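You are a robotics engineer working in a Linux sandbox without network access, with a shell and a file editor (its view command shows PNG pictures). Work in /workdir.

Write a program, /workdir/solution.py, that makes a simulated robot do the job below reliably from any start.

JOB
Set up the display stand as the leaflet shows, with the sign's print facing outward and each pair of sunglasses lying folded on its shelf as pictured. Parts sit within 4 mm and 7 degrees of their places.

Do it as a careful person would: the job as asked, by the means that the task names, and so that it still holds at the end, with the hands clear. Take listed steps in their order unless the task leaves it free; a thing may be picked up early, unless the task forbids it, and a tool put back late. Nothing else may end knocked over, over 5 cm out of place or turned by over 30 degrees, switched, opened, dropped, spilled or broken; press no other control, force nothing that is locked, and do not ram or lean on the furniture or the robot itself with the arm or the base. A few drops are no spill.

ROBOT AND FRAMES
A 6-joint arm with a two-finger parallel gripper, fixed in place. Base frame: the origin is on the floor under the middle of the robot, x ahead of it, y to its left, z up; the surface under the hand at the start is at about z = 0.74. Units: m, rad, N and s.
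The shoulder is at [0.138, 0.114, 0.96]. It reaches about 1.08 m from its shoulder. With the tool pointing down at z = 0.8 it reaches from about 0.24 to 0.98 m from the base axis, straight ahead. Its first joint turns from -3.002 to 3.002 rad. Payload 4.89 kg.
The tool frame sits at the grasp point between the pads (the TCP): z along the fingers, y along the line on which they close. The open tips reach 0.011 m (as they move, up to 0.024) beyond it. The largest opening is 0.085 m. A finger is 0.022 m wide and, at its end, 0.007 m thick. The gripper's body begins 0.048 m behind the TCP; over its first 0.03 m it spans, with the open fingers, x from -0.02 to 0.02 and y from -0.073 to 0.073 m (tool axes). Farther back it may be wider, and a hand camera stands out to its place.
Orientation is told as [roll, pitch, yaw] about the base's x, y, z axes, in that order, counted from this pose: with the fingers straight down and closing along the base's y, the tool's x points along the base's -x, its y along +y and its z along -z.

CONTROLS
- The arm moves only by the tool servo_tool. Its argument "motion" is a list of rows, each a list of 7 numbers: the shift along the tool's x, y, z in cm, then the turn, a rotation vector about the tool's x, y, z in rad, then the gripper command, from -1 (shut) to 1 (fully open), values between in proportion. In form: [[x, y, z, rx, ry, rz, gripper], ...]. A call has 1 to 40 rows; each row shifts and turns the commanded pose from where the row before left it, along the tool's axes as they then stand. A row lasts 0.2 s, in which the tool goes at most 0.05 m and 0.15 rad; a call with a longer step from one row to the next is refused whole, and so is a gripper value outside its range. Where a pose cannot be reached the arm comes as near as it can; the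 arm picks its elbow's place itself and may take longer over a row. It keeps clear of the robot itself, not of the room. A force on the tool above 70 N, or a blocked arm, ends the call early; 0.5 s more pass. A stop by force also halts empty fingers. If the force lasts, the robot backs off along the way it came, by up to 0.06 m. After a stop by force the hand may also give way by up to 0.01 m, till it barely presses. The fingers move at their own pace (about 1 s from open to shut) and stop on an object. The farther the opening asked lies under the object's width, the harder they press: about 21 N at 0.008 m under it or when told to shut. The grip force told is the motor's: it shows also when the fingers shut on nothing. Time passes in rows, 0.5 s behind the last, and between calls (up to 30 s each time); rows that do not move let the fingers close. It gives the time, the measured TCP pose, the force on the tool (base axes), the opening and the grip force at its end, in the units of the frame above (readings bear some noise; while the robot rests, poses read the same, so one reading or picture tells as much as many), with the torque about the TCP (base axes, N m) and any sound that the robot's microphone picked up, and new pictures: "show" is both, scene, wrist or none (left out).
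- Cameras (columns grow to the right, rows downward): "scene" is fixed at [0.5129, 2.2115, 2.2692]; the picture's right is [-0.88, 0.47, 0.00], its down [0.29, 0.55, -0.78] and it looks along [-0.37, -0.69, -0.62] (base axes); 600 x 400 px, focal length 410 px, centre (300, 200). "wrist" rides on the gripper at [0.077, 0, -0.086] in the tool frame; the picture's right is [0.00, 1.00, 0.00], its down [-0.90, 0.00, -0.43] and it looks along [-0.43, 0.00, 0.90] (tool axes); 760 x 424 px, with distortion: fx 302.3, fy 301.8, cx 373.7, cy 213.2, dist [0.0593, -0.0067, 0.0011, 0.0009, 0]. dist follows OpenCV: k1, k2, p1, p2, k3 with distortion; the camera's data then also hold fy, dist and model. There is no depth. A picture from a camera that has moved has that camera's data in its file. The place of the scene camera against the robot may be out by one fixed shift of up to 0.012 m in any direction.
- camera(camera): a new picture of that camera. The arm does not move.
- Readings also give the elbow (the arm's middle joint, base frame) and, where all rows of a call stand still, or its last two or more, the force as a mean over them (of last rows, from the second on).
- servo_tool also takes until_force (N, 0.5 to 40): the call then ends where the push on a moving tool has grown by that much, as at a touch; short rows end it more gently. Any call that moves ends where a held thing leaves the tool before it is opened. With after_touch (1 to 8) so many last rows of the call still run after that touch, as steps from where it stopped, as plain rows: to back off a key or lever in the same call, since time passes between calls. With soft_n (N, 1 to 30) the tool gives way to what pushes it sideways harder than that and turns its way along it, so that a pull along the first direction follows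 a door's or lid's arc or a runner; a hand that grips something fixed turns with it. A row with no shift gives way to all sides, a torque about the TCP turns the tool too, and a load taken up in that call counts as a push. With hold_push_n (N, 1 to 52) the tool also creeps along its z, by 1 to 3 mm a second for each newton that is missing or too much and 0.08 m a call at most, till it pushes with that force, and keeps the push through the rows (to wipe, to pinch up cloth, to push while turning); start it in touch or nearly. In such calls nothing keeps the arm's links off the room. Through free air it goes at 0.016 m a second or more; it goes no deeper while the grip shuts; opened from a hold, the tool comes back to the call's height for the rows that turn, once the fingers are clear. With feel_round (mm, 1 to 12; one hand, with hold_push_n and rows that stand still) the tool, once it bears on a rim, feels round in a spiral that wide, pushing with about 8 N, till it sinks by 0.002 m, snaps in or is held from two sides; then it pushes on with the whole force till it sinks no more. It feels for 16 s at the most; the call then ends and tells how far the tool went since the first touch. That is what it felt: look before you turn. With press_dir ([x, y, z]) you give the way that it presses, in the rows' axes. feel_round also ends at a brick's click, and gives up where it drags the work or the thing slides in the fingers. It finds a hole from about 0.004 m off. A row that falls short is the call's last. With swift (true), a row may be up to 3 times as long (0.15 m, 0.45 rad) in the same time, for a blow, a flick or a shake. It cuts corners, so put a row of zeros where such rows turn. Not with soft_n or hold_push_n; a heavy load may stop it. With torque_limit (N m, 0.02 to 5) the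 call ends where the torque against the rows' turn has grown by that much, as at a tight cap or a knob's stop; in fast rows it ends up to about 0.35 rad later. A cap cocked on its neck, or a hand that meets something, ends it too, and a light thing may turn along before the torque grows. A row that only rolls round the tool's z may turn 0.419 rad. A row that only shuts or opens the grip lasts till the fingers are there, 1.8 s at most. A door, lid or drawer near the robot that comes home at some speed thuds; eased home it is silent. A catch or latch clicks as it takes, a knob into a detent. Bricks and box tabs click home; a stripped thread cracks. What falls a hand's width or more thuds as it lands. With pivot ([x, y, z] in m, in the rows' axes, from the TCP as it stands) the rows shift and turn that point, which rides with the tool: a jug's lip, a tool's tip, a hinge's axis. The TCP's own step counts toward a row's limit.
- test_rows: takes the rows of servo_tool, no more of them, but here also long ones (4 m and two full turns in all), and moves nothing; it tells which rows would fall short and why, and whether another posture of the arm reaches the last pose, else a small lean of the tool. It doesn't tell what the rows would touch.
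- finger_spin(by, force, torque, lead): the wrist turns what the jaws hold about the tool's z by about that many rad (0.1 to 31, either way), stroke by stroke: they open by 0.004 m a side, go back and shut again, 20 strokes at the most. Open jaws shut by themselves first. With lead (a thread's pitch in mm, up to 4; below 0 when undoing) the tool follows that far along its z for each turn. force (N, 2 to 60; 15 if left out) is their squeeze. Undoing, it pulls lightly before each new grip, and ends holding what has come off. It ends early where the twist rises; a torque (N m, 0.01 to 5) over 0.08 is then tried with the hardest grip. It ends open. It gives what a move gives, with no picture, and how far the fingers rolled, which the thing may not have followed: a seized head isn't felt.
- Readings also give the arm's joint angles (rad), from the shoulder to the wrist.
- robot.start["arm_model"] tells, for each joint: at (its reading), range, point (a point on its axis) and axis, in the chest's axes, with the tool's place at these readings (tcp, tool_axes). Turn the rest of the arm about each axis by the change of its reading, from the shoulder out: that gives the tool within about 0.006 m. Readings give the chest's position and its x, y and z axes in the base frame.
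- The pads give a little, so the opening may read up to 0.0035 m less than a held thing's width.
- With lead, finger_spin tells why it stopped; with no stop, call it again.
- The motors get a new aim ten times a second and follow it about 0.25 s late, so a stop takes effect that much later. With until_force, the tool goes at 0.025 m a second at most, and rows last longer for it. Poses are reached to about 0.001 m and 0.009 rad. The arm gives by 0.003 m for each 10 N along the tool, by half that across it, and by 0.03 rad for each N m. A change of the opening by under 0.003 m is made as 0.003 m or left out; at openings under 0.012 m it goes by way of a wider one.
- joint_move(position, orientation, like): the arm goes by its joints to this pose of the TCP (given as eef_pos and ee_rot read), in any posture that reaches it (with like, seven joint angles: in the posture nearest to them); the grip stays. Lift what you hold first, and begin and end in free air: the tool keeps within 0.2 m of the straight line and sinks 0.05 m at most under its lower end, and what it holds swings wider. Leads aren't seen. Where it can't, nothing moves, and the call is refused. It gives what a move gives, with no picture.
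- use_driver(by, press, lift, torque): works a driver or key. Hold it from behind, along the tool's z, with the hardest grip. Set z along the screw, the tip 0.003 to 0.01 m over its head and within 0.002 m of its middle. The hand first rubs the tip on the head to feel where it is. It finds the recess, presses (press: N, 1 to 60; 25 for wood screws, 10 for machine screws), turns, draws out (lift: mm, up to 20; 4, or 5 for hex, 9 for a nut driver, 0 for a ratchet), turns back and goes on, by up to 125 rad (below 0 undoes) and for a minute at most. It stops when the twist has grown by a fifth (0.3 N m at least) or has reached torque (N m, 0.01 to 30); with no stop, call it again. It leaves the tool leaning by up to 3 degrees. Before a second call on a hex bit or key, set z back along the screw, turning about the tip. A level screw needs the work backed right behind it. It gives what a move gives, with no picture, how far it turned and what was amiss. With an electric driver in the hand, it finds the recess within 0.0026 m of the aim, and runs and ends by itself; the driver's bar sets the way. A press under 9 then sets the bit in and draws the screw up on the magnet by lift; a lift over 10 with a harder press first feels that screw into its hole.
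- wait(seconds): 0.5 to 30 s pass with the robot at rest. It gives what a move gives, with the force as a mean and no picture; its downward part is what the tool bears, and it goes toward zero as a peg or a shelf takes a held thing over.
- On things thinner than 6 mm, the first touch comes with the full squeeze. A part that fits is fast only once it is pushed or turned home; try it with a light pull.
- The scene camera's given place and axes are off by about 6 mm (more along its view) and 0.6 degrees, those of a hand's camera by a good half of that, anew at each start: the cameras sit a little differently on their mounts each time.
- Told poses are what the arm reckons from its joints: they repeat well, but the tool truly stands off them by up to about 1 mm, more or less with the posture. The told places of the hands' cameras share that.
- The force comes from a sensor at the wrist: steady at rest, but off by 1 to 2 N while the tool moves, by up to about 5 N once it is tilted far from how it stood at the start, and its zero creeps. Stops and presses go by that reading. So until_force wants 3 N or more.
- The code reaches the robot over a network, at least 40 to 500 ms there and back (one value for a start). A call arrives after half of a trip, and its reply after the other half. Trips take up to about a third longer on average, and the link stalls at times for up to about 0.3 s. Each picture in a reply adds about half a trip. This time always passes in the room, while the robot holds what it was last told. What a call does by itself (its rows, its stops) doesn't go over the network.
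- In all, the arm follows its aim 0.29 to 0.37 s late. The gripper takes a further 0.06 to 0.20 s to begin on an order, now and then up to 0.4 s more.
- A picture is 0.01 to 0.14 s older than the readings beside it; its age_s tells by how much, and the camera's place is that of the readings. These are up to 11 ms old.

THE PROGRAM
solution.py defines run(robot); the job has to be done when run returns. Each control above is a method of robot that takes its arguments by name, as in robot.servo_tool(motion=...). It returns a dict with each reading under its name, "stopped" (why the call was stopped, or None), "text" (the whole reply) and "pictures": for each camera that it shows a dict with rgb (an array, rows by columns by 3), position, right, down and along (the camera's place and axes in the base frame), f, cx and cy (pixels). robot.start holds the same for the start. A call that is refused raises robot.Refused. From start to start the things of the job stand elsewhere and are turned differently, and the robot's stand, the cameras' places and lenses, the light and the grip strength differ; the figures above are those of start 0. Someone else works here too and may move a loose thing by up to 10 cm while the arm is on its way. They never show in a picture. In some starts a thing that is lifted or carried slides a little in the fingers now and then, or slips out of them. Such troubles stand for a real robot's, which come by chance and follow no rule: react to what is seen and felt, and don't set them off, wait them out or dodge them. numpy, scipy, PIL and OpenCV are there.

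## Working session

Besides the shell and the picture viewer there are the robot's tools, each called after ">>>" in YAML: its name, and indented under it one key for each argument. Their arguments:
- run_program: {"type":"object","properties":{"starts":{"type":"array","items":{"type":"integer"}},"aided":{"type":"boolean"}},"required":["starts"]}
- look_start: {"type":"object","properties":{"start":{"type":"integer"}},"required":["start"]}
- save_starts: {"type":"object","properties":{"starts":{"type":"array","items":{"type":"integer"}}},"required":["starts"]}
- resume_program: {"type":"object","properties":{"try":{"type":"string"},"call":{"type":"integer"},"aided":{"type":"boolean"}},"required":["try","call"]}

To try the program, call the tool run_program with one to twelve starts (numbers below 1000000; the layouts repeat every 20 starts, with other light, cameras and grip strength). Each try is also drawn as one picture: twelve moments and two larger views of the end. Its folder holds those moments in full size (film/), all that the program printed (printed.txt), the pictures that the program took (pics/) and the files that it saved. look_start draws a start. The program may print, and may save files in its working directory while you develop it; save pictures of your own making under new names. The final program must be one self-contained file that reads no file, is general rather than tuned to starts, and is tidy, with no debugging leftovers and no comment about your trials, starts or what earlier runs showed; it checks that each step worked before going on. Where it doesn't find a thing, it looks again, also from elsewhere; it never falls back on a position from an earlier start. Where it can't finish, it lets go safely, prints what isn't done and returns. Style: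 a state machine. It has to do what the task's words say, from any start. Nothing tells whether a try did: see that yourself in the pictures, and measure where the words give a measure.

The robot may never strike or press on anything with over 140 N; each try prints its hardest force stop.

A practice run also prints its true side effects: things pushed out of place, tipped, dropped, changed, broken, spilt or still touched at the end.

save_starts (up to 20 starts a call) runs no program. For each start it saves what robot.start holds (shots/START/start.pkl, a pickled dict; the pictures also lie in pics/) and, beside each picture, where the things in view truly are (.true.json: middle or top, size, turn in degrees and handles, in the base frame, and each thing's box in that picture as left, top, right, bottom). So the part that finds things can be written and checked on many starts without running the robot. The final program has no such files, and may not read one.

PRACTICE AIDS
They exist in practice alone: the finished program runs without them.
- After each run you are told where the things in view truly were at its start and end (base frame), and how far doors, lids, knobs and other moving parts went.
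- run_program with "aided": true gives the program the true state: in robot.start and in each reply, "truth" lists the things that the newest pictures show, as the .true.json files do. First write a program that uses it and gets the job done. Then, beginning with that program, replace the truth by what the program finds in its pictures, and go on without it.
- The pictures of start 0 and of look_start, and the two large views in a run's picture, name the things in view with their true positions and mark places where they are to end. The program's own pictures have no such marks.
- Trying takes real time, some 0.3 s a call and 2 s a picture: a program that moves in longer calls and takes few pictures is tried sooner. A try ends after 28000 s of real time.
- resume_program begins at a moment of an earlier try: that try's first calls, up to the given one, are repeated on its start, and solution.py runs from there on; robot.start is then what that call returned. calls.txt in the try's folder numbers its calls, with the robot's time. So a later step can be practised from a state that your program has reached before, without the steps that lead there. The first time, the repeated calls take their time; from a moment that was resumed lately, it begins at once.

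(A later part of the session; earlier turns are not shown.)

```bash
cd /workdir && cat src/b_vision.py
```

```text
# ---------------------------------------------------------------- pictures

class Camera:
    """What is learnt about the hand's camera: its seat on the hand and its colour cast."""

    def __init__(self):
        self.mount = CAMERA_MOUNT
        self.cast = np.zeros(2)
        self.level = 135.0

    def balance(self, views):
        """Takes the table top, the commonest near-grey that is not warm, as neutral."""
        tint = np.concatenate([view.tint()[::4, ::4][view.img[::4, ::4].min(2) > 60] for view in views])
        counts, edges = np.histogramdd(tint, bins=40, range=[(-0.3, 0.1), (-0.25, 0.2)])
        peak = np.unravel_index(cv2.GaussianBlur(counts, (0, 0), 1.5).argmax(), counts.shape)
        self.cast = np.array([(edge[i] + edge[i + 1]) / 2 for edge, i in zip(edges, peak)])
        for view in views:
            view.cues.clear()


def yellowness(img):
    """Near 0.8 on brass in any light; a small glare next to brass is a glint on it."""
    warm = img @ np.float32([0.7, 0.3, 0])
    share = (warm - img[..., 2]) / (warm + 12)
    _, labels, stats, _ = cv2.connectedComponentsWithStats((img[..., 1] > 215).astype(np.uint8))
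    on_brass = np.bincount(labels[cv2.dilate(share, np.ones((5, 5))) > 0.62], minlength=len(stats)) > 2
    glints = (on_brass & (stats[:, cv2.CC_STAT_AREA] < 1500))[labels].astype(np.float32)
    return share + np.maximum(0.75 - share, 0) * np.minimum(1.6 * cv2.GaussianBlur(glints, (0, 0), 0.8), 1)


class View:
    """A picture of the hand's camera with the pose that it was taken from."""

    def __init__(self, camera, reply, load=()):
        picture = reply["pictures"]["wrist"]
        self.camera = camera
        self.tool = tool_pose(reply)
        img = cv2.GaussianBlur(np.asarray(picture["rgb"], np.float32), (0, 0), 0.7)
        self.layers = np.dstack([img, 160 * yellowness(img)])
        self.img = self.layers[..., :3]
        self.focal = np.array([picture["f"], picture.get("fy", picture["f"])])
        self.centre = np.array([picture["cx"], picture["cy"]])
        self.dist = np.array(picture.get("dist", np.zeros(5)), float)
        self.size = np.array(self.img.shape[1::-1])
        self.opening = min(reply["grip_width"], MAX_OPENING)
        self.hand = [box.at(self.tool) for box in finger_boxes(self.opening)]
        self.load = [box.at(self.tool) for box in load]
        self.cues = {}

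    @property
    def eye(self):
        return carry(self.tool, self.camera.mount[:3, 3])

    def project(self, points, mount=None):
        local = carry(inverse(self.tool @ (self.camera.mount if mount is None else mount)), points)
        depth = np.maximum(local[..., 2], 1e-3)
        x, y = np.clip(local[..., 0] / depth, -2, 2), np.clip(local[..., 1] / depth, -2, 2)
        k1, k2, p1, p2, k3 = self.dist
        r2 = x * x + y * y
        gain = 1 + r2 * (k1 + r2 * (k2 + r2 * k3))
        bent = [x * gain + 2 * p1 * x * y + p2 * (r2 + 2 * x * x), y * gain + p1 * (r2 + 2 * y * y) + 2 * p2 * x * y]
        return np.stack(bent, -1) * self.focal + self.centre

    def sees(self, points, blocks=()):
        """Whether each point lies in the picture and behind neither the hand nor one of the blocks."""
        pixels = self.project(points)
        seen = ((pixels > 4) & (pixels < self.size - 5)).all(-1)
        for box in [box.grown(0.7 * MM) for box in self.hand] + list(blocks):
            seen &= ~box.hides(self.eye, points)
        return seen

    @staticmethod
    def sample(image, pixels):
        return cv2.remap(image, pixels.astype(np.float32, copy=False), None, cv2.INTER_LINEAR)

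    def tint(self):
        logs = np.log(self.img + 6)
        return logs[..., [0, 2]] - logs[..., 1:2]

    def beside(self, boxes):
        """A mask of the pixels that show neither the hand, nor its load, nor one of the boxes."""
        free = np.ones(self.img.shape[:2], np.float32)
        for box in self.hand + self.load + list(boxes):
            points = box.grown(1.5 * MM).skin(0.015)
            pixels = self.project(points)
            pixels = pixels[(np.abs(pixels - self.centre) < 2 * self.focal).all(1)]
            if len(pixels):
                cv2.fillConvexPoly(free, cv2.convexHull(pixels.astype(np.int32)), 0)
        return free

    def cue(self, name):
        """How much each pixel looks like the named stuff, from 0 to 1; "not ..." gives the rest."""
        if name.startswith("not "):
            return 1 - self.cue(name[4:])
        if not self.cues:
            self._find_cues()
        return self.cues[name]

    def _find_cues(self):
        red, blue = np.moveaxis(self.tint() - self.camera.cast, 2, 0)
        grey = self.img.mean(2)
        table = (np.abs(red) < 0.04) & (np.abs(blue) < 0.06) & (grey > 60) & (grey < 200)
        level = np.percentile(grey[table], 70) if table.mean() > 0.03 else self.camera.level
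        light, brightest = grey / level, self.img.max(2) / level
        cues = {
            "dark": ramp(brightest, 0.62, 0.42),
            "black": ramp(cv2.erode(brightest, np.ones((4, 4), np.uint8)), 0.75, 0.5),
            "white": ramp(light, 1.12, 1.28) * ramp(red - blue, 0.23, 0.15),
            "walnut": ramp(red, 0.12, 0.2) * ramp(light, 1.25, 1.05) * ramp(blue, -0.8, -0.6),
            "yellow": ramp(blue, -0.55, -0.85) * ramp(red, 0.0, 0.1),
            "pink": ramp(red, 0.2, 0.32) * ramp(blue + 0.2 * red, 0.05, 0.15) * ramp(brightest, 0.6, 0.8),
            "teal": ramp(red, -0.2, -0.45),
        }
        self.cues = {name: cue.astype(np.float32) for name, cue in cues.items()}


# ---------------------------------------------------------------- fitting outlines

ANY, BRIGHTER, DARKER, YELLOWER = (0, 0, 0, 0), (1, 1, 1, 0), (-1, -1, -1, 0), (0, 0, 0, 1)


class Edges:
    """Points on a thing's edges, each with the edge's way, the two faces that meet there and its shade.

    The shade is the red, green, blue and yellowness by which the thing differs from what lies beyond the edge.
    An outline edge counts only where the thing ends against the background, any other while its first face shows.
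    """

    FIELDS = ("points", "ways", "faces", "others", "shades", "outline")

    def __init__(self, points, ways, faces, others, shades=ANY, outline=False):
        self.points = np.asarray(points, float)
        self.ways, self.faces, self.others, self.shades = (
            np.broadcast_to(unit(np.asarray(v, float)), (len(points), np.shape(v)[-1]))
            for v in (ways, faces, others, shades))
        self.outline = np.broadcast_to(outline, len(self.points))

    def __add__(self, other):
        return Edges(*(np.concatenate([getattr(self, f), getattr(other, f)]) for f in self.FIELDS))

    def at(self, pose):
        turned = (vectors @ pose[:3, :3].T for vectors in (self.ways, self.faces, self.others))
        return Edges(carry(pose, self.points), *turned, self.shades, self.outline)

    def only(self, keep):
        return Edges(*(getattr(self, f)[keep] for f in self.FIELDS))


class Trace:
    """The contrast that one view shows across each visible edge point of a posed thing.

    Offsets count in pixels, or close up in the grain of the models.
    """

    STEP = 0.5
    GRAIN = 0.5 * MM

    def __init__(self, view, edges, pose, blocks, reach):
        rot = pose[:3, :3]
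        points = carry(pose, edges.points)
        sight = unit(view.eye - points)
        first, second = ((sight * (normals @ rot.T)).sum(1) for normals in (edges.faces, edges.others))
        keep = np.where(edges.outline, first * second < 0, first > 0.1)
        keep &= np.abs((sight * (edges.ways @ rot.T)).sum(1)) < 0.985
        self.in_front = int(keep.sum())
        keep[keep] = view.sees(points[keep], blocks)
        self.view, self.edges, self.points = view, edges.only(keep), points[keep]
        self.count = len(self.points)
        if not self.count:
            return
        self.pixels = view.project(self.points)
        along = unit(view.project(self.points + self.edges.ways @ rot.T * 1e-4) - self.pixels)
        outward = np.where(self.edges.outline[:, None], self.edges.faces + self.edges.others, self.edges.others)
        outward = view.project(self.points + outward @ rot.T * 1e-4) - self.pixels
        self.across = along[:, ::-1] * [1, -1]
        self.across *= np.where((self.across * outward).sum(1) < 0, -1, 1)[:, None]
        self.scale = np.maximum(1, self.GRAIN * view.focal[0] / np.linalg.norm(self.points - view.eye, axis=1))
        self._read(along, reach)

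    def _read(self, along, reach):
        steps = np.arange(-reach - 1, reach + 1.01, self.STEP)
        line = self.pixels[:, None] + steps[:, None] * (self.across * self.scale[:, None])[:, None]
        colour = np.mean([self.view.sample(self.view.layers, line + k * along[:, None]) for k in (-1.5, 0, 1.5)], 0)
        drop = colour[:, :-2] - colour[:, 2:]
        shades = self.edges.shades[:, None]
        size = np.where(shades.any(2), np.maximum((drop * shades).sum(2), 0), np.linalg.norm(drop[..., :3], axis=2))
        size /= np.sqrt(3)
        strongest = cv2.dilate(size, np.ones((1, 13), np.uint8))
        self.steps = steps[1:-1]
        self.contrast = ramp(size, 1.5, 9) * (size / (strongest + 1e-6)) ** 2
        before, after = np.roll(size, 1, 1), np.roll(size, -1, 1)
        peaks = (size > before) & (size >= after)
        peaks[:, [0, -1]] = False
        self.peak_weight = self.contrast * peaks
        self.peak_at = self.steps + self.STEP * peaks * (after - before) / (2 * (2 * size - before - after) + 1e-9)

    def offsets(self, points, mount=None):
        """How far across the edges these points show from the traced ones."""
        return ((self.view.project(points, mount) - self.pixels) * self.across).sum(1) / self.scale

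    def slopes(self, moves):
        return np.stack([self.offsets(self.points + move * 1e-4) for move in moves], 1) / 1e-4

    def match(self, expected, width):
        """The offset of the likeliest edge near each expected offset, and how far to trust it."""
        odds = self.peak_weight * np.exp(-0.5 * ((self.peak_at - expected[:, None]) / width) ** 2)
        total = odds.sum(1)
        return (odds * self.peak_at).sum(1) / (total + 1e-9), total / (total + 0.25)

    def hits(self):
        return (self.peak_weight * (np.abs(self.peak_at) < 1.2)).max(1) > 0.3


class Fit:
    """A pose with the share of its edges that the views confirm, all and the last alone, and the share they show."""

    def __init__(self, pose, quality=0.0, latest=0.0, shown=0.0):
        self.pose, self.quality, self.latest, self.shown = pose, quality, latest, shown


def best_shift(traces, slopes, rng):
    """Searches the moves, in units of their leeway, for the one that lays most edges on contrast."""
    contrast = np.concatenate([trace.contrast for trace in traces]).astype(np.float32)
    steps, rows = traces[0].steps, np.arange(len(contrast))
    mean, spread = np.zeros(slopes.shape[1]), np.eye(slopes.shape[1])
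    for blur in (4, 3, 2, 1.5, 1):
        smooth = cv2.GaussianBlur(contrast, (25, 1), blur)
        tries = rng.multivariate_normal(mean, spread, 500)
        tries[0] = mean
        index = np.clip(np.rint((tries @ slopes.T - steps[0]) / Trace.STEP), 0, len(steps) - 1).astype(int)
        scores = smooth[rows, index].mean(1) * np.exp(-0.015 * (tries ** 2).sum(1))
        elite = tries[np.argsort(-scores)[:20]]
        mean = elite[:5].mean(0)
        spread = np.atleast_2d(np.cov(elite.T)) * 1.5 + 1e-4 * np.eye(len(mean))
    return mean


def fit_pose(edges, pose, views, leeway, blocks=(), own=(), axes=np.eye(3), about=None, held=False):
    """Moves a pose onto the pictures' edges.

    The leeway is three shifts (mm) and three turns (degrees) in the given axes. Blocks stand in the room and may
    hide edges; so may the thing's own boxes, which move with it, and the hand's load, unless the thing is held.
    """
    leeway = np.array(leeway) * np.repeat([MM, DEG], 3)
    free = np.nonzero(leeway)[0]
    about = pose[:3, 3] if about is None else about
    rng = np.random.default_rng(0)
    state = np.zeros(len(free))

    def posed():
        step = np.zeros(6)
        step[free] = state * leeway[free]
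        return frame(about + axes @ step[:3], turn(*axes @ step[3:])) @ frame(-about) @ pose

    def read(reach):
        now = posed()
        hiding = [*blocks, *(box.at(now) for box in own)]
        traces = [Trace(view, edges, now, hiding + ([] if held else view.load), reach) for view in views]
        return [trace for trace in traces if trace.count], max(trace.count / max(trace.in_front, 1) for trace in traces)

    for widths, reach in (((), 30), ((2, 1.5, 1, 1), 8), ((1, 0.8, 0.7, 0.7), 5)):
        traces, _ = read(reach)
        if sum(trace.count for trace in traces) < 12:
            return Fit(pose)
        slopes = [trace.slopes([axes[:, i] if i < 3 else np.cross(axes[:, i - 3], trace.points - about)
                                for i in free]) * leeway[free] for trace in traces]
        every = np.concatenate(slopes)
        step = np.zeros(len(free)) if widths else best_shift(traces, every, rng)
        for width in widths:
            found, trust = np.concatenate([trace.match(s @ step, width) for trace, s in zip(traces, slopes)], 1)
            weighted = every.T * trust * min(1, 40 / len(every))
            stiffness = weighted @ every / 0.25 + np.eye(len(free))
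            step = np.linalg.solve(stiffness, weighted @ found / 0.25 - state)
        state = state + step
    traces, shown = read(5)
    if not traces:
        return Fit(pose)
    hits = [trace.hits() for trace in traces]
    return Fit(posed(), np.concatenate(hits).mean(), hits[-1].mean() * (traces[-1].view is views[-1]), shown)


def calibrate(camera, edges, views, poses):
    """Finds the camera's seat from views of one level thing, each with its own fit; gives the thing's Fit."""
    start, first = camera.mount, frame(poses[-1][:3, 3], turn(z=heading(poses[-1][:, 0])))
    state = np.zeros(10)
    doubt = np.repeat([8 * MM, 0.8 * DEG], 3)

    def unpack(x):
        return start @ frame(x[:3], turn(*x[3:6])), frame(first[:3, 3] + x[6:9], turn(z=x[9]) @ first[:3, :3])

    for width in (1.5, 1.5, 1, 0.7):
        traces = [trace for trace in (Trace(v, edges, p, (), 6) for v, p in zip(views, poses)) if trace.count]
        matches = [trace.match(np.zeros(trace.count), width) for trace in traces]

        def misses(x):
            mount, pose = unpack(x)
            return np.concatenate([x[:6] / doubt] + [
                np.sqrt(trust) * (trace.offsets(carry(pose, trace.edges.points), mount) - found)
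                for trace, (found, trust) in zip(traces, matches)])

        state = least_squares(misses, state, x_scale=1e-3, loss="soft_l1").x
        camera.mount, pose = unpack(state)
        poses = [pose] * len(views)
    traces = [Trace(view, edges, pose, (), 5) for view in views]
    return Fit(pose, min(trace.hits().mean() for trace in traces if trace.count))


# ---------------------------------------------------------------- searching for things

class Chart:
    """A patch of the room seen from above: the views' cues, laid onto level planes."""

    def __init__(self, views, middle, radius, cell):
        self.views, self.cell = views, cell
        self.pad = int(0.25 / cell)
        self.size = 2 * int(radius / cell) + 1
        steps = (np.arange(self.size + 2 * self.pad) - self.size // 2 - self.pad) * cell
        self.xs, self.ys = middle[0] + steps, middle[1] + steps
        self.index = np.stack(np.meshgrid(*[np.arange(len(steps)) / 4] * 2), -1).astype(np.float32)
        self.ignore(())

    def ignore(self, boxes):
        """Leaves out the pixels that these boxes account for."""
        self.free = [view.beside(boxes) for view in self.views]
        self.layers = {}

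    def layer(self, cue, level):
        """The views' mean cue on the plane at so many cells' height; 0.4 where no view shows it."""
        if (cue, level) not in self.layers:
            x, y = np.meshgrid(self.xs[::4], self.ys[::4], indexing="ij")
            plane = np.stack([x, y, np.full_like(x, level * self.cell)], -1)
            total, seen = 0.2, 0.5
            for view, free in zip(self.views, self.free):
                pixels = View.sample(view.project(plane).astype(np.float32), self.index)
                total = total + View.sample(view.cue(cue) * free, pixels)
                seen = seen + View.sample(free, pixels)
            self.layers[cue, level] = total / seen
        return self.layers[cue, level]

    def score(self, marks, pose):
        """For each cell, how well a thing of this height and turn would suit the cues there."""
        result = np.ones((self.size, self.size), np.float32)
        for cue, points in marks:
            total = np.zeros_like(result)
            spots = carry(pose, points) / self.cell
            for (i, j), level in zip(np.rint(spots[:, :2]).astype(int) + self.pad, np.rint(spots[:, 2] / 2) * 2):
                total += self.layer(cue, level)[i:i + self.size, j:j + self.size]
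            result *= total / len(points)
        return result ** (1 / len(marks))

    def search(self, marks, rests, count):
        """The best few places for a thing that lies in one of the given rests: [(score, pose)]."""
        best, which = np.zeros((self.size, self.size), np.float32), np.zeros((self.size, self.size), int)
        for number, rest in enumerate(rests):
            score = self.score(marks, rest)
            which[score > best] = number
            best = np.maximum(best, score)
        found, apart = [], int(0.015 / self.cell)
        for _ in range(count):
            i, j = np.unravel_index(best.argmax(), best.shape)
            place = [self.xs[i + self.pad], self.ys[j + self.pad], 0]
            found.append((float(best[i, j]), shifted(rests[which[i, j]], place)))
            best[max(i - apart, 0):i + apart + 1, max(j - apart, 0):j + apart + 1] = 0
        return found
```

```bash
cd /workdir && cat src/c_models.py
```

```text
# ---------------------------------------------------------------- the parts

TABLE = 0.74
TRAY_FLOOR = 0.745
BASE_TOP = 0.768


def spots(xs, ys, zs):
    """A grid of points, from millimetres."""
    return np.array([[x, y, z] for x in xs for y in ys for z in zs], float) * MM


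def loop_edges(corners, step, hollow=False, shade=ANY):
    """The upper edge of a wall that runs anticlockwise through the corners (millimetres)."""
    corners = np.asarray(corners, float) * MM
    points, ways = [], []
    for a, b in zip(corners, np.roll(corners, -1, 0)):
        count = max(1, round(np.linalg.norm(b - a) / step))
        points += [a + (b - a) * (i + 0.5) / count for i in range(count)]
        ways += [unit(b - a)] * count
    return Edges(points, ways, UP, unit(np.cross(ways, UP)) * (-1 if hollow else 1), shade)


def rounded(corners):
    """A closed line with twice the corners, on a smooth curve through the given ones."""
    ahead, beyond, behind = (np.roll(corners, step, 0) for step in (-1, -2, 1))
    return np.stack([corners, (9 * (corners + ahead) - beyond - behind) / 16], 1).reshape(-1, 3)


def oblong(x, y, z, length, width, radius=0):
    """Corners of a level oblong, which may be rounded."""
    corners = []
    for quarter, (i, j) in enumerate(((1, 1), (-1, 1), (-1, -1), (1, -1))):
        for angle in (np.linspace(0, 1, 4 if radius else 1) + quarter) * np.pi / 2:
            corners.append([x + i * (length / 2 - radius) + radius * np.cos(angle),
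                            y + j * (width / 2 - radius) + radius * np.sin(angle), z])
    return corners


def box_edges(box, counts, shade=ANY, bevel=0.0):
    """The outline of a block, with so many points on each edge along x, y and z; its upright ends may be bevelled."""
    parts, size = [], box.high - box.low
    for axis, count in enumerate(counts):
        a, b = (axis + 1) % 3, (axis + 2) % 3
        for i in (-1, 1):
            for j in (-1, 1):
                points = np.tile((box.low + box.high) / 2, (count, 1))
                points[:, axis] += np.linspace(-1, 1, count) * max(size[axis] / 2 - 2 * MM, 0.5 * MM)
                points[:, [a, b]] += (size[[a, b]] - bevel * (axis != 2)) * [i / 2, j / 2]
                parts.append(Edges(points, np.eye(3)[axis], i * np.eye(3)[a], j * np.eye(3)[b], shade, True))
    return sum(parts[1:], parts[0])


class Grip:
    """A way to take a part: the tool's pose in the part's frame, and the openings before, on and after it."""

    def __init__(self, tips, rot, width, opening, release, cost=0.0):
        self.width, self.opening, self.release = width * MM, opening * MM, release * MM
        self.pose = frame(np.array(tips) * MM - rot[:, 2] * tip_reach(self.width), rot)
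        self.cost = cost

    def squared(self, hold):
        """A part's pose in the tool's frame after the pads have centred it and turned it flat against them."""
        pitch = rotvec(hold[:3, :3] @ self.pose[:3, :3])[1]
        rot = turn(y=pitch) @ self.pose[:3, :3].T
        return frame(carry(hold, self.pose[:3, 3]) * [1, 0, 1] - rot @ self.pose[:3, 3], rot)


def from_above(count):
    return [turn(z=2 * np.pi * i / count) @ FINGERS_DOWN for i in range(count)]


class Part:
    """A thing on the table. Its frame lies in its middle, with z up as it stands in the display.

    It rides with its holder, which is the hand, the base, or None while it lies loose. Twins counts the turns about
    z that leave it the same, and depth is how far it sinks into its seat. Rests are the ways in which it is laid
    out, and falls the ways in which it may come to lie. Play is how far a loose one may lie off such a way, in its
    own axes, and slack how far a held one may lie off its grip, in the tool's (millimetres and degrees).
    """

    twins = 1
    depth = 0
    play = (4, 4, 2, 0, 0, 8)
    slack = (0.6, 0.5, 0.6, 0.5, 0.6, 0.6)
    falls = ()
    support = holder = local = None

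    @property
    def pose(self):
        return self.local if self.holder is None else self.holder.pose @ self.local

    def put(self, pose, holder=None):
        self.holder, self.local = holder, pose if holder is None else inverse(holder.pose) @ pose

    def solids(self):
        return [] if self.local is None else [box.at(self.pose) for box in self.boxes]

    def heights(self, pose):
        """The heights of its lowest and highest corners in this pose."""
        corners = np.concatenate([carry(pose, box.corners()) for box in self.boxes])
        return corners[:, 2].min(), corners[:, 2].max()

    def alike(self, pose):
        """The poses in which the part looks as it does in this one."""
        return [pose @ frame(rot=turn(z=2 * np.pi * i / self.twins)) for i in range(self.twins)]

    def lying(self, floor, span, step, roll=0):
        """Its poses on a floor, rolled about its x and then turned about the vertical in steps (degrees)."""
        lean = turn(x=roll * DEG)
        height = floor - self.heights(frame(rot=lean))[0]
        return [frame(UP * height, turn(z=angle * DEG) @ lean) for angle in np.arange(0, span, step)]

    def corrected(self, pose, views):
        """The pose, with what the outline alone leaves open."""
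        return pose


class Base(Part):
    name = "base"
    HOLES = {"short": (-56, -50), "medium": (56, 4), "tall": (-56, 58)}
    SLOT = (66, -62)
    TOP = 14

    def __init__(self):
        self.boxes = [block((-110, 110), (-90, 90), (-14, 14))]
        self.edges = loop_edges(oblong(0, 0, self.TOP, 219.5, 179.5, 12), 12 * MM)
        self.edges += loop_edges(oblong(*self.SLOT, self.TOP, 71.5, 6.2), 6 * MM, True, BRIGHTER)
        for hole in self.HOLES.values():
            self.edges += loop_edges(oblong(*hole, self.TOP, 13, 13), 4 * MM, True, BRIGHTER)
        around = np.concatenate([spots((-122, 122), range(-75, 76, 30), [-6]),
                                 spots(range(-90, 91, 30), (-102, 102), [-6])])
        holes = np.concatenate([spots([x], [y], [self.TOP]) for x, y in self.HOLES.values()]
                               + [spots((40, 66, 92), [self.SLOT[1]], [self.TOP])])
        self.marks = [("walnut", spots((-100, -70, -30, 10, 40, 70, 100), (-80, -30, 25, 80), [self.TOP])),
                      ("not walnut", around), ("dark", holes)]
        self.rests = self.lying(TABLE, 360, 4)


class Leaflet(Part):
    """The leaflet is a tent card; its frame lies in the middle of the front's lower edge."""

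    name = "leaflet"

    def __init__(self):
        lean = frame(rot=turn(x=-26.8 * DEG))
        self.boxes = [block((-212, 212), (-2, 30), (0, 297)).at(lean), block((-212, 212), (110, 200), (0, 240))]
        margin = np.concatenate([spots(range(-200, 201, 40), [0], [8]), spots((-202, 202), [0], range(30, 151, 30))])
        self.marks = [("white", carry(lean, margin)), ("not white", spots(range(-200, 201, 40), [-12], [0])),
                      ("not white", carry(lean, spots((-224, 224), [0], range(0, 121, 30))))]
        self.rests = [frame(UP * TABLE, turn(z=angle * DEG)) for angle in range(0, 360, 3)]


class Post(Part):
    twins = 4
    depth = 20 * MM

    def __init__(self, base, size, length):
        self.name, self.support, self.top = size + " post", base, length / 2
        top = self.top
        self.place = frame(np.array([*base.HOLES[size], base.TOP + top]) * MM - UP * self.depth)
        self.boxes = [block((-6, 6), (-6, 6), (-top, top))]
        self.edges = box_edges(self.boxes[0], (6, 6, 8 + length // 20), YELLOWER, 0.7 * MM)
        self.marks = [("yellow", spots([0], [0], np.linspace(24 - top, top - 3, 6))),
                      ("yellow", spots([0], [0], (top - 11, top - 3))),
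                      ("not yellow", spots([0], [0], (top + 18, top + 26))),
                      ("not yellow", spots((-14, 14), (-14, 14), (top - 4, 24 - top)))]
        self.rests = self.lying(TRAY_FLOOR, 90, 30)
        self.grips = [Grip((0, 0, max(top - 33, 27 - top)), rot, 12, 44, 34) for rot in from_above(4)]

    def seat(self):
        return self.support.pose @ self.place


class Sign(Part):
    """The print is on the face towards -y."""

    name = "sign"
    depth = 20 * MM
    slack = (0.8, 0.5, 0.6, 0.5, 1, 1.5)

    def __init__(self, base):
        self.support = base
        self.place = frame(np.array([*base.SLOT, base.TOP + 31]) * MM - UP * self.depth)
        self.boxes = [block((-35, 35), (-2.5, 2.5), (-31, 31))]
        self.edges = box_edges(self.boxes[0], (14, 2, 14), DARKER)
        face = spots((-28, -14, 0, 14, 28), [0], (-10, 2, 14, 26))
        self.marks = [("black", face), ("black", face), ("not black", spots((-47, 47), [0], (-10, 10, 28))),
                      ("not black", spots((-25, 0, 25), (-30, 30), (-10, 28)))]
        self.rests = self.lying(TRAY_FLOOR, 180, 7.5)
        self.grips = [Grip((0, 0, 1), turn(z=side * np.pi / 2) @ FINGERS_DOWN, 70, 85, 82, cost)
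                      for side, cost in ((1, 0), (-1, 1))]

    def seat(self):
        return self.support.pose @ self.place

    def corrected(self, pose, views):
        """The pose or its other way round, whichever has the print on the face that shows brighter lines."""
        poses, votes = (pose, pose @ frame(rot=turn(z=np.pi))), [0.0, 0.0]
        for side, way in enumerate(poses):
            lines = [carry(way, spots(range(-26, 27, 2), [-2.5], rows)) for rows in ((27, 17, 15), (-5, -8, -11))]
            for view in views:
                seen = view.sees(lines[0], view.load) & view.sees(lines[1], view.load)
                if unit(view.eye - way[:3, 3]) @ way[:3, 1] < -0.2 and seen.mean() > 0.3:
                    ink, blank = (view.sample(view.layers, view.project(line[seen])[None])[..., :3].mean() for line in lines)
                    votes[side] += np.clip(np.log((ink + 6) / (blank + 6)) - 0.25, -0.25, 0.5)
        return poses[int(np.argmax(votes))]


class Shelf(Part):
    twins = 2
    depth = 14 * MM
    play = (4, 4, 3, 5, 3, 8)

    def __init__(self, post):
        self.name, self.support = "shelf for the " + post.name, post
        self.boxes = [block((-79, 79), (-24, 24), (4, 11)), block((-9, 9), (-9, 9), (-11, 4))]
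        self.edges = box_edges(self.boxes[0], (18, 12, 1), BRIGHTER)
        self.marks = [("white", spots((-70, -45, -15, 15, 45, 70), (-16, 0, 16), [11])),
                      ("not white", spots((-88, 88), (-16, 0, 16), [11])),
                      ("not white", spots(range(-70, 71, 28), (-33, 33), [11]))]
        self.rests = self.lying(TRAY_FLOOR, 180, 4)
        self.falls = [self.lying(BASE_TOP, 180, 6)] + [self.lying(floor, 360, 6, 45) for floor in (TRAY_FLOOR, BASE_TOP)]
        self.grips = [Grip((x, 0, z), rot, 48, opening, 62, abs(x) / 30 + cost) for rot in from_above(2)
                      for x in (0, -20, 20, -40, 40) for z, opening, cost in ((-3, 66, 0), (-3, 57, 0.3), (2, 56, 0.8), (5.5, 56, 1.1))]

    def seat(self):
        post = self.support
        return frame(carry(post.pose, UP * (post.top - 4) * MM), post.support.pose[:3, :3])


class Glasses(Part):
    """Folded, lenses up, the brow towards +y. A model is the outline of one lens and the heights below and above."""

    SLIM = ([[63.0, 1.0, 0.4], [63.4, 9.1, 2.8], [57.9, 16.0, 5.8], [45.8, 18.2, 7.4], [36.0, 18.3, 8.6],
             [26.7, 17.1, 8.4], [16.8, 14.4, 8.0], [10.3, 8.5, 6.2], [10.7, 1.0, 3.9], [13.8, -5.5, 2.0],
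             [17.9, -11.9, -0.1], [25.4, -17.1, -2.2], [36.0, -18.1, -3.0], [46.9, -17.5, -3.8],
             [58.0, -14.6, -4.2], [62.3, -6.8, -2.2]], 18, 11)
    BOLD = ([[59.5, 1.0, 2.3], [60.2, 8.2, 4.2], [56.3, 14.5, 6.9], [45.1, 16.3, 9.3], [36.0, 16.5, 10.6],
             [27.3, 15.9, 10.8], [17.8, 13.9, 10.7], [9.9, 8.6, 8.9], [9.2, 1.0, 6.6], [12.4, -5.9, 4.2],
             [16.4, -13.0, 2.0], [24.3, -18.7, -0.2], [36.0, -18.9, -0.3], [47.6, -18.5, -2.2],
             [55.8, -13.2, -1.6], [58.2, -5.6, 0.5]], 20, 12)
    SHADES = {"yellow": (0.55, 0.35, -0.75, 0), "teal": (-0.8, 0.45, 0.45, 0), "pink": (0.85, -0.5, -0.05, 0)}
    FORWARD = 4.4
    play = (4, 4, 3, 4, 3, 8)
    slack = (1.5, 1.5, 1.5, 3, 3, 2)

    def __init__(self, shelf, colour, model):
        lens, self.below, above = model
        self.name, self.support = colour + " sunglasses", shelf
        self.boxes = [block((-72, 72), (-21, 21), (-self.below, above))]
        lens = rounded(np.array(lens))
        left, right = (loop_edges(outline, 10 * MM, True, self.SHADES[colour])
                       for outline in (lens, (lens * [-1, 1, 1])[::-1]))
        self.edges = left + right
        rim = self.edges.points - self.edges.others * 1.5 * MM
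        self.marks = [(colour, np.concatenate([rim[::4], spots((-68, 68), [13], [0]), spots([0], [7], [8])])),
                      ("dark", (self.edges.points + self.edges.others * 7 * MM)[::4]),
                      ("not " + colour, spots((-36, 36), [0], [4]))]
        self.rests = self.lying(TRAY_FLOOR, 360, 5)
        self.falls = [self.lying(BASE_TOP, 360, 6)]
        self.grips = [Grip((x, 0, z - self.below), rot, 41, 60, 56, float(x * rot[0, 0] < 0) + cost)
                      for x in (-36, 36) for rot in from_above(2) for z, cost in ((7, 0), (15, 4))]

    def seat(self):
        level = frame(self.support.pose[:3, 3], self.support.seat()[:3, :3])
        return level @ frame(np.array([0, -self.FORWARD, 8 + self.below]) * MM)
```

```bash
cd /workdir && cat src/d_arm.py
```

```text
# ---------------------------------------------------------------- the arm

WRIST_RANGE = 2.95


def pan(position):
    """About where the first joint stands with the tool over this place."""
    ahead, left = position[0] - 0.06, position[1]
    return np.arctan2(left, ahead) - np.arcsin(min(1.0, 0.134 / np.hypot(ahead, left)))


def tool_angles(pose):
    """Roll, pitch and yaw of a tool pose, the yaw counted on the side that the wrist can reach."""
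    angles = Rotation.from_matrix(pose[:3, :3] @ FINGERS_DOWN).as_euler("xyz")
    middle = pan(pose[:3, 3])
    angles[2] = middle + wrap(angles[2] - middle)
    return angles


def wrist_turn(pose):
    return abs(tool_angles(pose)[2] - pan(pose[:3, 3]))


def between(start, end, shares, first=None):
    """Tool poses at these shares of the straight way from one pose to another."""
    first, last = tool_angles(start) if first is None else first, tool_angles(end)
    return [frame(start[:3, 3] + (end - start)[:3, 3] * share,
                  Rotation.from_euler("xyz", first + (last - first) * share).as_matrix() @ FINGERS_DOWN)
            for share in shares]


def viewpoint(target, distance, yaw, tilt):
    """The tool pose from which the camera looks at a point, tilted so far from straight down."""
    rot = turn(z=yaw) @ turn(y=25.4 * DEG - tilt) @ FINGERS_DOWN
    return frame(target - rot @ carry(CAMERA_MOUNT, UP * distance), rot)


class Arm:
    """Moves the tool. Rows add up on the commanded pose, which the rounded readings only scatter about."""

    def __init__(self, robot):
        self.robot, self.reading = robot, robot.start
        self.camera = Camera()
        self.command = 1.0
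        self.aim, self.samples = self.pose, 1

    @property
    def pose(self):
        return tool_pose(self.reading)

    @property
    def opening(self):
        return min(self.reading["grip_width"], MAX_OPENING)

    def send(self, rows, **options):
        """Runs rows of shifts (m) and turns; tells whether they ran to their end."""
        for first in range(0, len(rows), 40):
            some = np.array(rows[first:first + 40], float)
            motion = [[*(row[:3] * 100).tolist(), *row[3:].tolist(), self.command] for row in some]
            self.reading = self.robot.servo_tool(motion=motion, **options)
            for row in some:
                self.aim = self.aim @ frame(row[:3], turn(*row[3:]))
            done = not self.reading["stopped"] and "out of reach" not in self.reading["text"]
            distance, angle = gap(self.aim, self.pose)
            if not done or distance > 3 * MM or angle > 1.2 * DEG:
                self.aim, self.samples = self.pose, 1
            elif some.any():
                self.samples = min(self.samples + 1, 4)
                off = inverse(self.aim) @ self.pose
                self.aim = self.aim @ frame(off[:3, 3] / self.samples, turn(*rotvec(off[:3, :3]) / self.samples))
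            if not done:
                return False
        return True

    def move(self, *poses, speed=0.2, **options):
        """Goes through the poses in straight lines, easing in and out of each."""
        rows, here = [], self.aim
        angles = tool_angles(here)
        joints = self.reading["joint angles"]
        angles[2] = joints[0] - joints[6] + wrap(angles[2] - joints[0] + joints[6])
        for pose in poses:
            steps = max(gap(here, pose)[0] / (0.2 * speed), np.linalg.norm(tool_angles(pose) - angles) / 0.14)
            pace = np.ones(max(1, int(np.ceil(steps))))
            if steps > 1 and speed > 0.05:
                pace = np.concatenate([[0.3, 0.7], pace[1:], [0.7, 0.3]])
            for ahead in between(here, pose, np.cumsum(pace) / pace.sum(), angles):
                step = inverse(here) @ ahead
                rows.append([*step[:3, 3], *rotvec(step[:3, :3])])
                here = ahead
            angles = tool_angles(here)
        return self.send(rows, **options)

    def rise(self, height, speed=0.1, **options):
        return self.move(shifted(self.aim, UP * height), speed=speed, **options)

    def set_opening(self, width):
        command = float(np.clip(2 * width / MAX_OPENING - 1, -1, 1))
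        if command != self.command:
            self.command = command
            self.send([np.zeros(6)])

    def look(self, load):
        self.send([np.zeros(6)], show="wrist")
        return View(self.camera, self.reading, load)
```

```bash
cd /workdir && sed -n 1,420p src/e_job.py
```

```text
# ---------------------------------------------------------------- the job

class Hand:
    """The room that the hand takes at some opening, as points in the tool's frame."""

    def __init__(self, opening):
        self.fingers = np.concatenate([box.skin(5 * MM) for box in finger_boxes(opening)])
        self.body = np.concatenate([box.skin(12 * MM) for box in BODY_BOXES])


def clearance(points, solids):
    """How far the points keep from the solids and the table."""
    return min([points[:, 2].min() - TABLE] + [box.distance(points).min() for box in solids])


class Job:
    """The state machine: each state is a method that gives the next one."""

    def __init__(self, robot):
        self.arm = Arm(robot)
        self.base, self.leaflet = Base(), Leaflet()
        self.posts = [Post(self.base, size, length) for size, length in (("short", 50), ("medium", 85), ("tall", 120))]
        self.sign = Sign(self.base)
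        self.shelves = [Shelf(post) for post in self.posts]
        self.glasses = [Glasses(shelf, colour, model) for shelf, colour, model in zip(
            self.shelves, ("yellow", "teal", "pink"), (Glasses.SLIM, Glasses.BOLD, Glasses.SLIM))]
        self.parts = self.posts + [self.sign] + self.shelves + self.glasses
        self.part = self.grip = self.twin = self.hold = self.origin = None
        self.views, self.snags = [], []
        self.tries, self.hands = {}, {}

    def run(self):
        state = self.find_base
        while state:
            state = state()

    # ------------------------------------------------------------ book-keeping

    def may_try(self, step, limit):
        """Counts a try of a step for the part in hand, and tells whether it is within the limit."""
        key = step, self.part
        self.tries[key] = self.tries.get(key, 0) + 1
        return self.tries[key] <= limit

    def hand(self, opening):
        key = round(opening / MM)
        if key not in self.hands:
            self.hands[key] = Hand(key * MM)
        return self.hands[key]

    def solids(self, *but):
        return [box for part in [self.base, self.leaflet] + self.parts if part not in but for box in part.solids()]

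    def held(self):
        return next((part for part in self.parts if part.holder is self.arm), None)

    def load(self):
        """The held part's boxes in the tool's frame."""
        part = self.held()
        return [box.at(part.local) for box in part.boxes] if part else []

    def holding(self):
        over = self.arm.opening - self.grip.width
        return -3.5 * MM < over < 2 * MM

    def goal(self):
        return self.part.alike(self.part.seat())[self.twin]

    def seated(self, part, slack=1.0):
        """Whether a part lies in its place."""
        if part.pose is None or part.support is not self.base and part.support.holder is not self.base:
            return False
        gaps = [gap(part.pose, seat) for seat in part.alike(part.seat())]
        return any(distance < 3 * MM * slack and angle < 5 * DEG * slack for distance, angle in gaps)

    # ------------------------------------------------------------ moving

    def bulk(self):
        """Points all over the hand and its load, in the tool's frame."""
        hand = self.hand(self.arm.opening)
        return np.concatenate([hand.fingers[::3], hand.body] + [box.grown(5 * MM).skin(6 * MM) for box in self.load()])

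    def travel(self, target, speed=0.2):
        """Goes to a pose, up and over whatever is in the way."""
        start, points, solids = self.arm.aim, self.bulk(), self.solids(self.held())
        height = max(start[2, 3], target[2, 3])
        while True:
            rise, over = (shifted(pose, UP * (height - pose[2, 3])) for pose in (start, target))
            swept = np.concatenate([carry(pose, points) for pose in between(rise, over, np.linspace(0, 1, 14))])
            if height > 1.15 or min(clearance(swept, solids), swept[:, 2].min() - BASE_TOP) > 0.012:
                break
            height += 0.01
        corners = [pose for pose in (rise, over) if min(gap(pose, start)[0], gap(pose, target)[0]) > 2 * MM]
        return self.arm.move(*corners, target, speed=speed)

    def plan(self, part):
        """The best grip on a loose part, the seat's twin that goes with it, and what they cost."""
        def cost(pose, opening, solids):
            hand = self.hand(opening)
            room = min(clearance(carry(pose, hand.fingers), solids), clearance(carry(pose, hand.body), solids) - 5 * MM)
            wrist = wrist_turn(pose)
            return 3 * ramp(room, 5 * MM, 0) + 20 * (room < 0) + 0.2 * wrist + 50 * (wrist > WRIST_RANGE)

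        around, beside, choices = self.solids(part) + self.snags, self.solids(part, part.support), []
        for grip in part.grips:
            pick = cost(part.pose @ grip.pose, grip.opening, around) + grip.cost
            choices += [(pick + cost(seat @ grip.pose, grip.release, beside), grip, twin)
                        for twin, seat in enumerate(part.alike(part.seat()))]
        return min(choices, key=lambda choice: choice[0])

    # ------------------------------------------------------------ looking

    def look(self):
        return self.arm.look(self.load())

    def view_from(self, pose):
        """A picture from this pose, or from as far above it as the hand has room."""
        points, solids = self.bulk(), self.solids(self.held())
        while clearance(carry(pose, points), solids) < 8 * MM and pose[2, 3] < 1.15:
            pose = shifted(pose, UP * 0.01)
        self.travel(pose)
        return self.look()

    def sweep(self):
        """Pictures of the table on both sides of the base."""
        sides = heading(self.base.pose[:3, 3]) + np.linspace(-40, 40, 7) * DEG
        return [self.view_from(viewpoint(np.array([radius * np.cos(side), radius * np.sin(side), TABLE]), 0.49, side, 15 * DEG))
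                for side, radius in zip(sides, (0.68, 0.57) * 4)]

    def look_round(self, spot, distance=0.32):
        """Pictures of one place from four sides."""
        return [self.view_from(viewpoint(spot, distance, heading(spot) + yaw * DEG, tilt * DEG))
                for yaw, tilt in ((80, 22), (0, 25), (0, 0), (-80, 22))]

    def refit(self, part, views, leeway, pose=None, **options):
        """Fits a part; others may hide its edges, and so may the block that a post or the sign stands in."""
        pose = part.pose if pose is None else pose
        blocks = [box.grown(1.5 * MM) for box in self.solids(part, self.base, self.leaflet, self.held())]
        if isinstance(part, (Post, Sign)) and part.holder is not self.arm and slant(pose) < 20 * DEG:
            blocks.append(Box([-0.06, -0.06, 0], [0.06, 0.06, BASE_TOP + MM], frame([*pose[:2, 3], 0])))
        return fit_pose(part.edges, pose, views, leeway, blocks, held=part.holder is self.arm, **options)

    def refit_loose(self, part, views, pose=None, share=1.0):
        """Fits a loose part with a share of its play; it is taken as level unless it plainly leans."""
        pose = part.pose if pose is None else pose
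        play = np.multiply(part.play, share)
        fit = self.refit(part, views, play, pose, axes=pose[:3, :3])
        if 0.01 * DEG < slant(fit.pose) < 3 * DEG:
            level = frame(fit.pose[:3, 3], turn(z=heading(fit.pose[:, 0])))
            fit = self.refit(part, views, play * (0.5, 0.5, 0.5, 0, 0, 0.5), level)
        fit.pose = part.corrected(fit.pose, views)
        return fit

    def refit_held(self, view):
        """Finds how the part lies between the fingers; it is taken to have slid only where the picture says so."""
        part, tool = self.part, self.arm.pose
        options = {"axes": tool[:3, :3], "about": carry(tool, UP * 5 * MM)}
        fit = self.refit(part, [view], part.slack, tool @ self.hold, **options)
        note("held", part, fit, tool, old=tool @ self.hold)
        if fit.quality < 0.85:
            slim = isinstance(part, (Post, Sign))
            starts = [shifted(tool @ frame(rot=turn(y=pitch * DEG)) @ self.hold, -UP * drop * MM)
                      for drop in (0, 10) for pitch in ((0,) if slim else (0, -10, 10, -20, 20))]
            leeway = np.maximum(part.slack, (0, 0, 5, 0, 0, 0) if slim else (3, 0, 5, 0, 6, 0))
            slid = max((self.refit(part, [view], leeway, pose, **options) for pose in starts), key=lambda f: f.quality)
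            note("  wide", part, slid, tool, old=tool @ self.hold)
            if slid.quality > max(fit.quality + 0.12, 0.7):
                fit, self.hold = slid, inverse(tool) @ slid.pose
        if fit.quality > 0.5:
            part.put(fit.pose, self.arm)
        return fit.quality > 0.5

    def refit_stand(self, views, pose=None, leeway=(3, 3, 0.3, 0, 0, 2)):
        """Fits the base together with what is mounted on it."""
        base = self.base
        mounted = [part for part in self.parts if part.holder is base]
        edges = sum((part.edges.at(part.local) for part in mounted), base.edges)
        own = [box.at(part.local) for part in mounted for box in part.boxes if part not in self.glasses] + base.boxes
        own = [box.grown(-0.7 * MM) for box in own]
        own += [Box(part.boxes[0].low, part.boxes[0].high * [1, 1, -0.5], part.local)
                for part in mounted if part in self.glasses]
        blocks = [box.grown(2 * MM) for box in self.solids(base, self.leaflet, self.held(), *mounted)]
        fit = fit_pose(edges, base.pose if pose is None else pose, views, leeway, blocks, own)
        note("stand", base, fit)
        if fit.quality > 0.65:
            base.put(fit.pose)
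        return fit.quality > 0.65

    def locate_stand(self, views):
        """Fits the stand where it was, or else where these views show it."""
        if self.refit_stand(views):
            return True
        mounted = [part for part in self.parts if part.holder is self.base]
        marks = self.base.marks + [(part.marks[0][0], carry(part.local, part.marks[0][1])) for part in mounted]
        places = Chart(views, self.base.pose[:3, 3], 0.2, 4 * MM).search(marks, self.base.rests, 4)
        return any(self.refit_stand(views, pose, (6, 6, 0.5, 0, 0, 4)) for _, pose in places)

    def locate(self, part, chart):
        """Searches a chart for a loose part: in its seat, as it is laid out, then as it may have fallen."""
        part.put(None)
        skip = [self.base] + ([] if part in self.shelves else self.shelves)
        chart.ignore([box.grown(4 * MM) for box in self.solids(*skip)])
        best, found = 0.45, None
        if self.tries.get(("insert", part)):
            found = self.refit_loose(part, chart.views, part.seat())
            best, found = (found.quality, found) if found.quality > 0.65 else (best, None)
        for rests, share in [(part.rests, (1.2, 1.2, 0.2, 0, 0, 1))] + [(way, 1.2) for way in (part.rests, *part.falls)]:
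            if best > 0.68:
                break
            for score, pose in chart.search(part.marks, rests, 5):
                for angle in ((0, 30, 60) if isinstance(part, Post) else (0,)) if score > 0.62 else ():
                    fit = self.refit_loose(part, chart.views, pose @ frame(rot=turn(z=angle * DEG)), share)
                    if score * fit.quality > best:
                        best, found = score * fit.quality, fit
        if found:
            part.put(found.pose)
            note("found", part, found, extra="merit %.2f slant %.0f" % (best, slant(found.pose) / DEG))
        return bool(found)

    # ------------------------------------------------------------ states: getting to know the table

    def find_base(self):
        """Looks round from the start until the base shows."""
        start = shifted(self.arm.pose, UP * max(0.0, 1.1 - self.arm.pose[2, 3]))
        self.arm.move(start)
        views = []
        for angle in (0, -70, -140, 70):
            self.arm.move(frame(start[:3, 3], turn(z=angle * DEG) @ start[:3, :3]))
            views.append(self.look())
            self.arm.camera.balance(views)
            for score, pose in Chart(views, start[:3, 3], 0.55, 4 * MM).search(self.base.marks, self.base.rests, 4):
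                fit = self.refit(self.base, views[-1:], (10, 10, 6, 0.5, 0.5, 4), pose)
                if fit.quality > 0.85 and fit.shown > 0.5:
                    self.base.put(fit.pose)
                    return self.learn_camera
        return self.give_up

    def learn_camera(self):
        """Surveys the table, then learns the camera's seat from views all round the base."""
        if not self.may_try("learn", 3):
            return self.give_up
        camera, base = self.arm.camera, self.base
        camera.mount = CAMERA_MOUNT
        views = self.sweep()
        camera.balance(views)
        chart = Chart(views, base.pose[:3, 3], 0.55, 4 * MM)
        self.leaflet.put(chart.search(self.leaflet.marks, self.leaflet.rests, 1)[0][1])
        base.put(chart.search(base.marks, base.rests, 1)[0][1])
        top = carry(base.pose, UP * base.TOP * MM)
        for yaw, tilt, distance in ((90, 25, 0.27), (0, 30, 0.25), (0, 0, 0.3), (-90, 25, 0.27), (-160, 10, 0.27)):
            views.append(self.view_from(viewpoint(top, distance, heading(top) + yaw * DEG, tilt * DEG)))
        fits = [self.refit(base, [view], (10, 10, 6, 0.5, 0.5, 4)) for view in views]
        good = [i for i, fit in enumerate(fits) if fit.quality > 0.7 and fit.shown > 0.4]
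        if len(views) - 5 not in good[-5:-4]:
            return self.learn_camera
        fit = calibrate(camera, base.edges, [views[i] for i in good], [fits[i].pose for i in good])
        note("calibrated", base, fit)
        if fit.quality < 0.7:
            return self.learn_camera
        base.put(fit.pose)
        return self.take_stock(views)

    def survey(self):
        """Looks over the whole table again."""
        if not self.may_try("survey", 3):
            return self.give_up
        self.arm.set_opening(MAX_OPENING)
        views = self.sweep()
        self.locate_stand(views)
        return self.take_stock(views)

    def take_stock(self, views):
        """Finds all loose parts in these views."""
        loose = [part for part in self.glasses + self.shelves + [self.sign] + self.posts[::-1] if part.holder is None]
        for part in loose:
            part.put(None)
        chart = Chart(views, self.base.pose[:3, 3], 0.55, 4 * MM)
        for part in loose:
            self.locate(part, chart)
        return self.choose

    def seek(self):
        """Looks for a part round the place where it last was."""
        if not self.may_try("seek", 8):
            return self.give_up
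        spot = np.array([*self.part.pose[:2, 3], BASE_TOP])
        self.part.put(self.part.pose)
        self.snags = []
        self.travel(shifted(self.arm.aim, UP * 0.04))
        self.arm.set_opening(MAX_OPENING)
        views = self.look_round(spot)
        self.part.put(None)
        if gap(frame(spot), self.base.pose)[0] < 0.2:
            self.locate_stand(views)
        return self.choose if self.locate(self.part, Chart(views, spot, 0.22, 3 * MM)) else self.survey

    # ------------------------------------------------------------ states: one part after the other

    def choose(self):
        """Takes up the leaflet's next step."""
        for part in self.parts:
            if part.holder is None and self.seated(part, 1 + 0.3 * (self.tries.get(("insert", part), 0) > 2)):
                part.put(part.pose, self.base)
        part = next((part for part in self.parts if part.holder is not self.base), None)
        if part is not self.part:
            self.part, self.snags = part, []
        if part is None:
            return self.inspect
        if part in self.shelves and not self.tries.get(("insert", part)):
            self.deal_shelves()
        return self.survey if part.pose is None else self.approach

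    def deal_shelves(self):
        """The shelves are all alike: the next one is the one that is easiest to take."""
        waiting = [shelf for shelf in self.shelves if shelf.holder is None]
        found = [shelf.pose for shelf in waiting if shelf.pose is not None]

        def deal(first):
            for shelf, pose in zip(waiting, found[first:] + found[:first] + [None] * len(waiting)):
                shelf.put(pose)
            return self.plan(self.part)[0]

        if found:
            deal(min(range(len(found)), key=deal))

    def approach(self):
        """Looks at the part from one side of its grip and from just above it."""
        if not self.may_try("approach", 10):
            return self.give_up
        part = self.part
        cost, self.grip, self.twin = self.plan(part)
        note("plan", part, extra="%.1f" % cost)
        if cost > 20:
            return self.tip_back if part in self.shelves and slant(part.pose) > 15 * DEG else self.seek
        self.arm.set_opening(self.grip.opening)
        self.views = []
        for aside, above in ((0.06, 0.06), (0, 0.012)):
            pick = part.pose @ self.grip.pose
            tips = carry(pick, self.hand(self.grip.opening).fingers)[:, 2].min()
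            pose = shifted(pick, UP * (part.heights(part.pose)[1] + above - tips))
            solids, points = self.solids(), self.bulk()
            pose = max((pose @ frame([0, side * aside, 0]) for side in (1, -1)),
                       key=lambda pose: clearance(carry(pose, points), solids))
            self.views.append(self.view_from(pose))
            fit = self.refit_loose(part, self.views)
            note("near", part, fit)
            if fit.latest < 0.62:
                return self.seek
            turned = gap(part.pose, fit.pose)[1]
            part.put(fit.pose)
            if turned > 25 * DEG:
                return self.choose
        return self.grasp

    def grasp(self):
        """Comes down round the part, shuts the fingers and lifts it out."""
        arm, part, grip = self.arm, self.part, self.grip
        pick = part.pose @ grip.pose
        above = shifted(pick, UP * (arm.aim[2, 3] - pick[2, 3]))
        if not arm.move(above, pick, speed=0.025, until_force=5):
            note("bumped", part, extra=arm.reading["text"])
            return self.back_off
        fit = self.refit_loose(part, self.views + [self.look()], share=0.4)
        note("between", part, fit)
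        if fit.latest < 0.6:
            return self.back_off
        part.put(fit.pose)
        distance, angle = gap(pick, part.pose @ grip.pose)
        if distance > 0.7 * MM or angle > DEG:
            arm.move(part.pose @ grip.pose, speed=0.02, until_force=5)
        arm.set_opening(0)
        note("gripped", part, extra=(arm.opening, arm.reading["finger_force"], arm.reading["ft_force"]))
        if not self.holding():
            arm.set_opening(grip.opening)
            return self.back_off
        self.origin, self.hold = arm.pose, grip.squared(inverse(arm.pose) @ part.pose)
        part.put(arm.pose @ self.hold, arm)
        arm.rise(0.034, speed=0.04)
        if not self.holding():
            return self.lost
        return self.bring if self.refit_held(self.look()) else self.put_back

    def back_off(self):
        """Leaves a grip that did not work, and keeps the fingertips away from that place."""
        arm = self.arm
        self.snags += [box.at(arm.pose) for box in (
            Box(tip.low + UP * 0.037, tip.high + UP * 0.02) for tip in finger_boxes(arm.opening)[::4])]
        arm.rise(0.05, speed=0.05)
        return self.approach

    def bring(self):
        """Carries the part to just beside its seat and looks at both."""
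        if not self.may_try("bring", 10):
            return self.put_back
        part = self.part
        stand, goal = self.base.pose, self.goal()
        aside = unit((goal @ inverse(part.local))[:3, 0] * [1, 1, 0]) * -0.016
        self.travel(shifted(goal, UP * (part.depth + 0.025) + aside) @ inverse(part.local), speed=0.15)
        if not self.holding():
            return self.lost
        view = self.look()
        if not self.refit_held(view):
            return self.put_back
        view.load = [box.at(view.tool).grown(2 * MM) for box in self.load()]
        if not self.refit_stand([view]) and self.may_try("find stand", 2):
            return self.find_stand
        if gap(stand, self.base.pose)[0] > 4 * MM:
            return self.bring
        return self.touch_down if part.support is self.base else self.insert

    def find_stand(self):
        """Looks for the stand from farther away, with the part still in the hand."""
        views = self.look_round(self.base.pose[:3, 3], 0.42)
        if not self.holding():
            return self.lost
        return self.bring if self.locate_stand(views) else self.put_back

    def touch_down(self):
        """Stands a post or the sign on the base: the touch tells how far it sticks out, the picture how it leans."""
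        arm, part = self.arm, self.part
```

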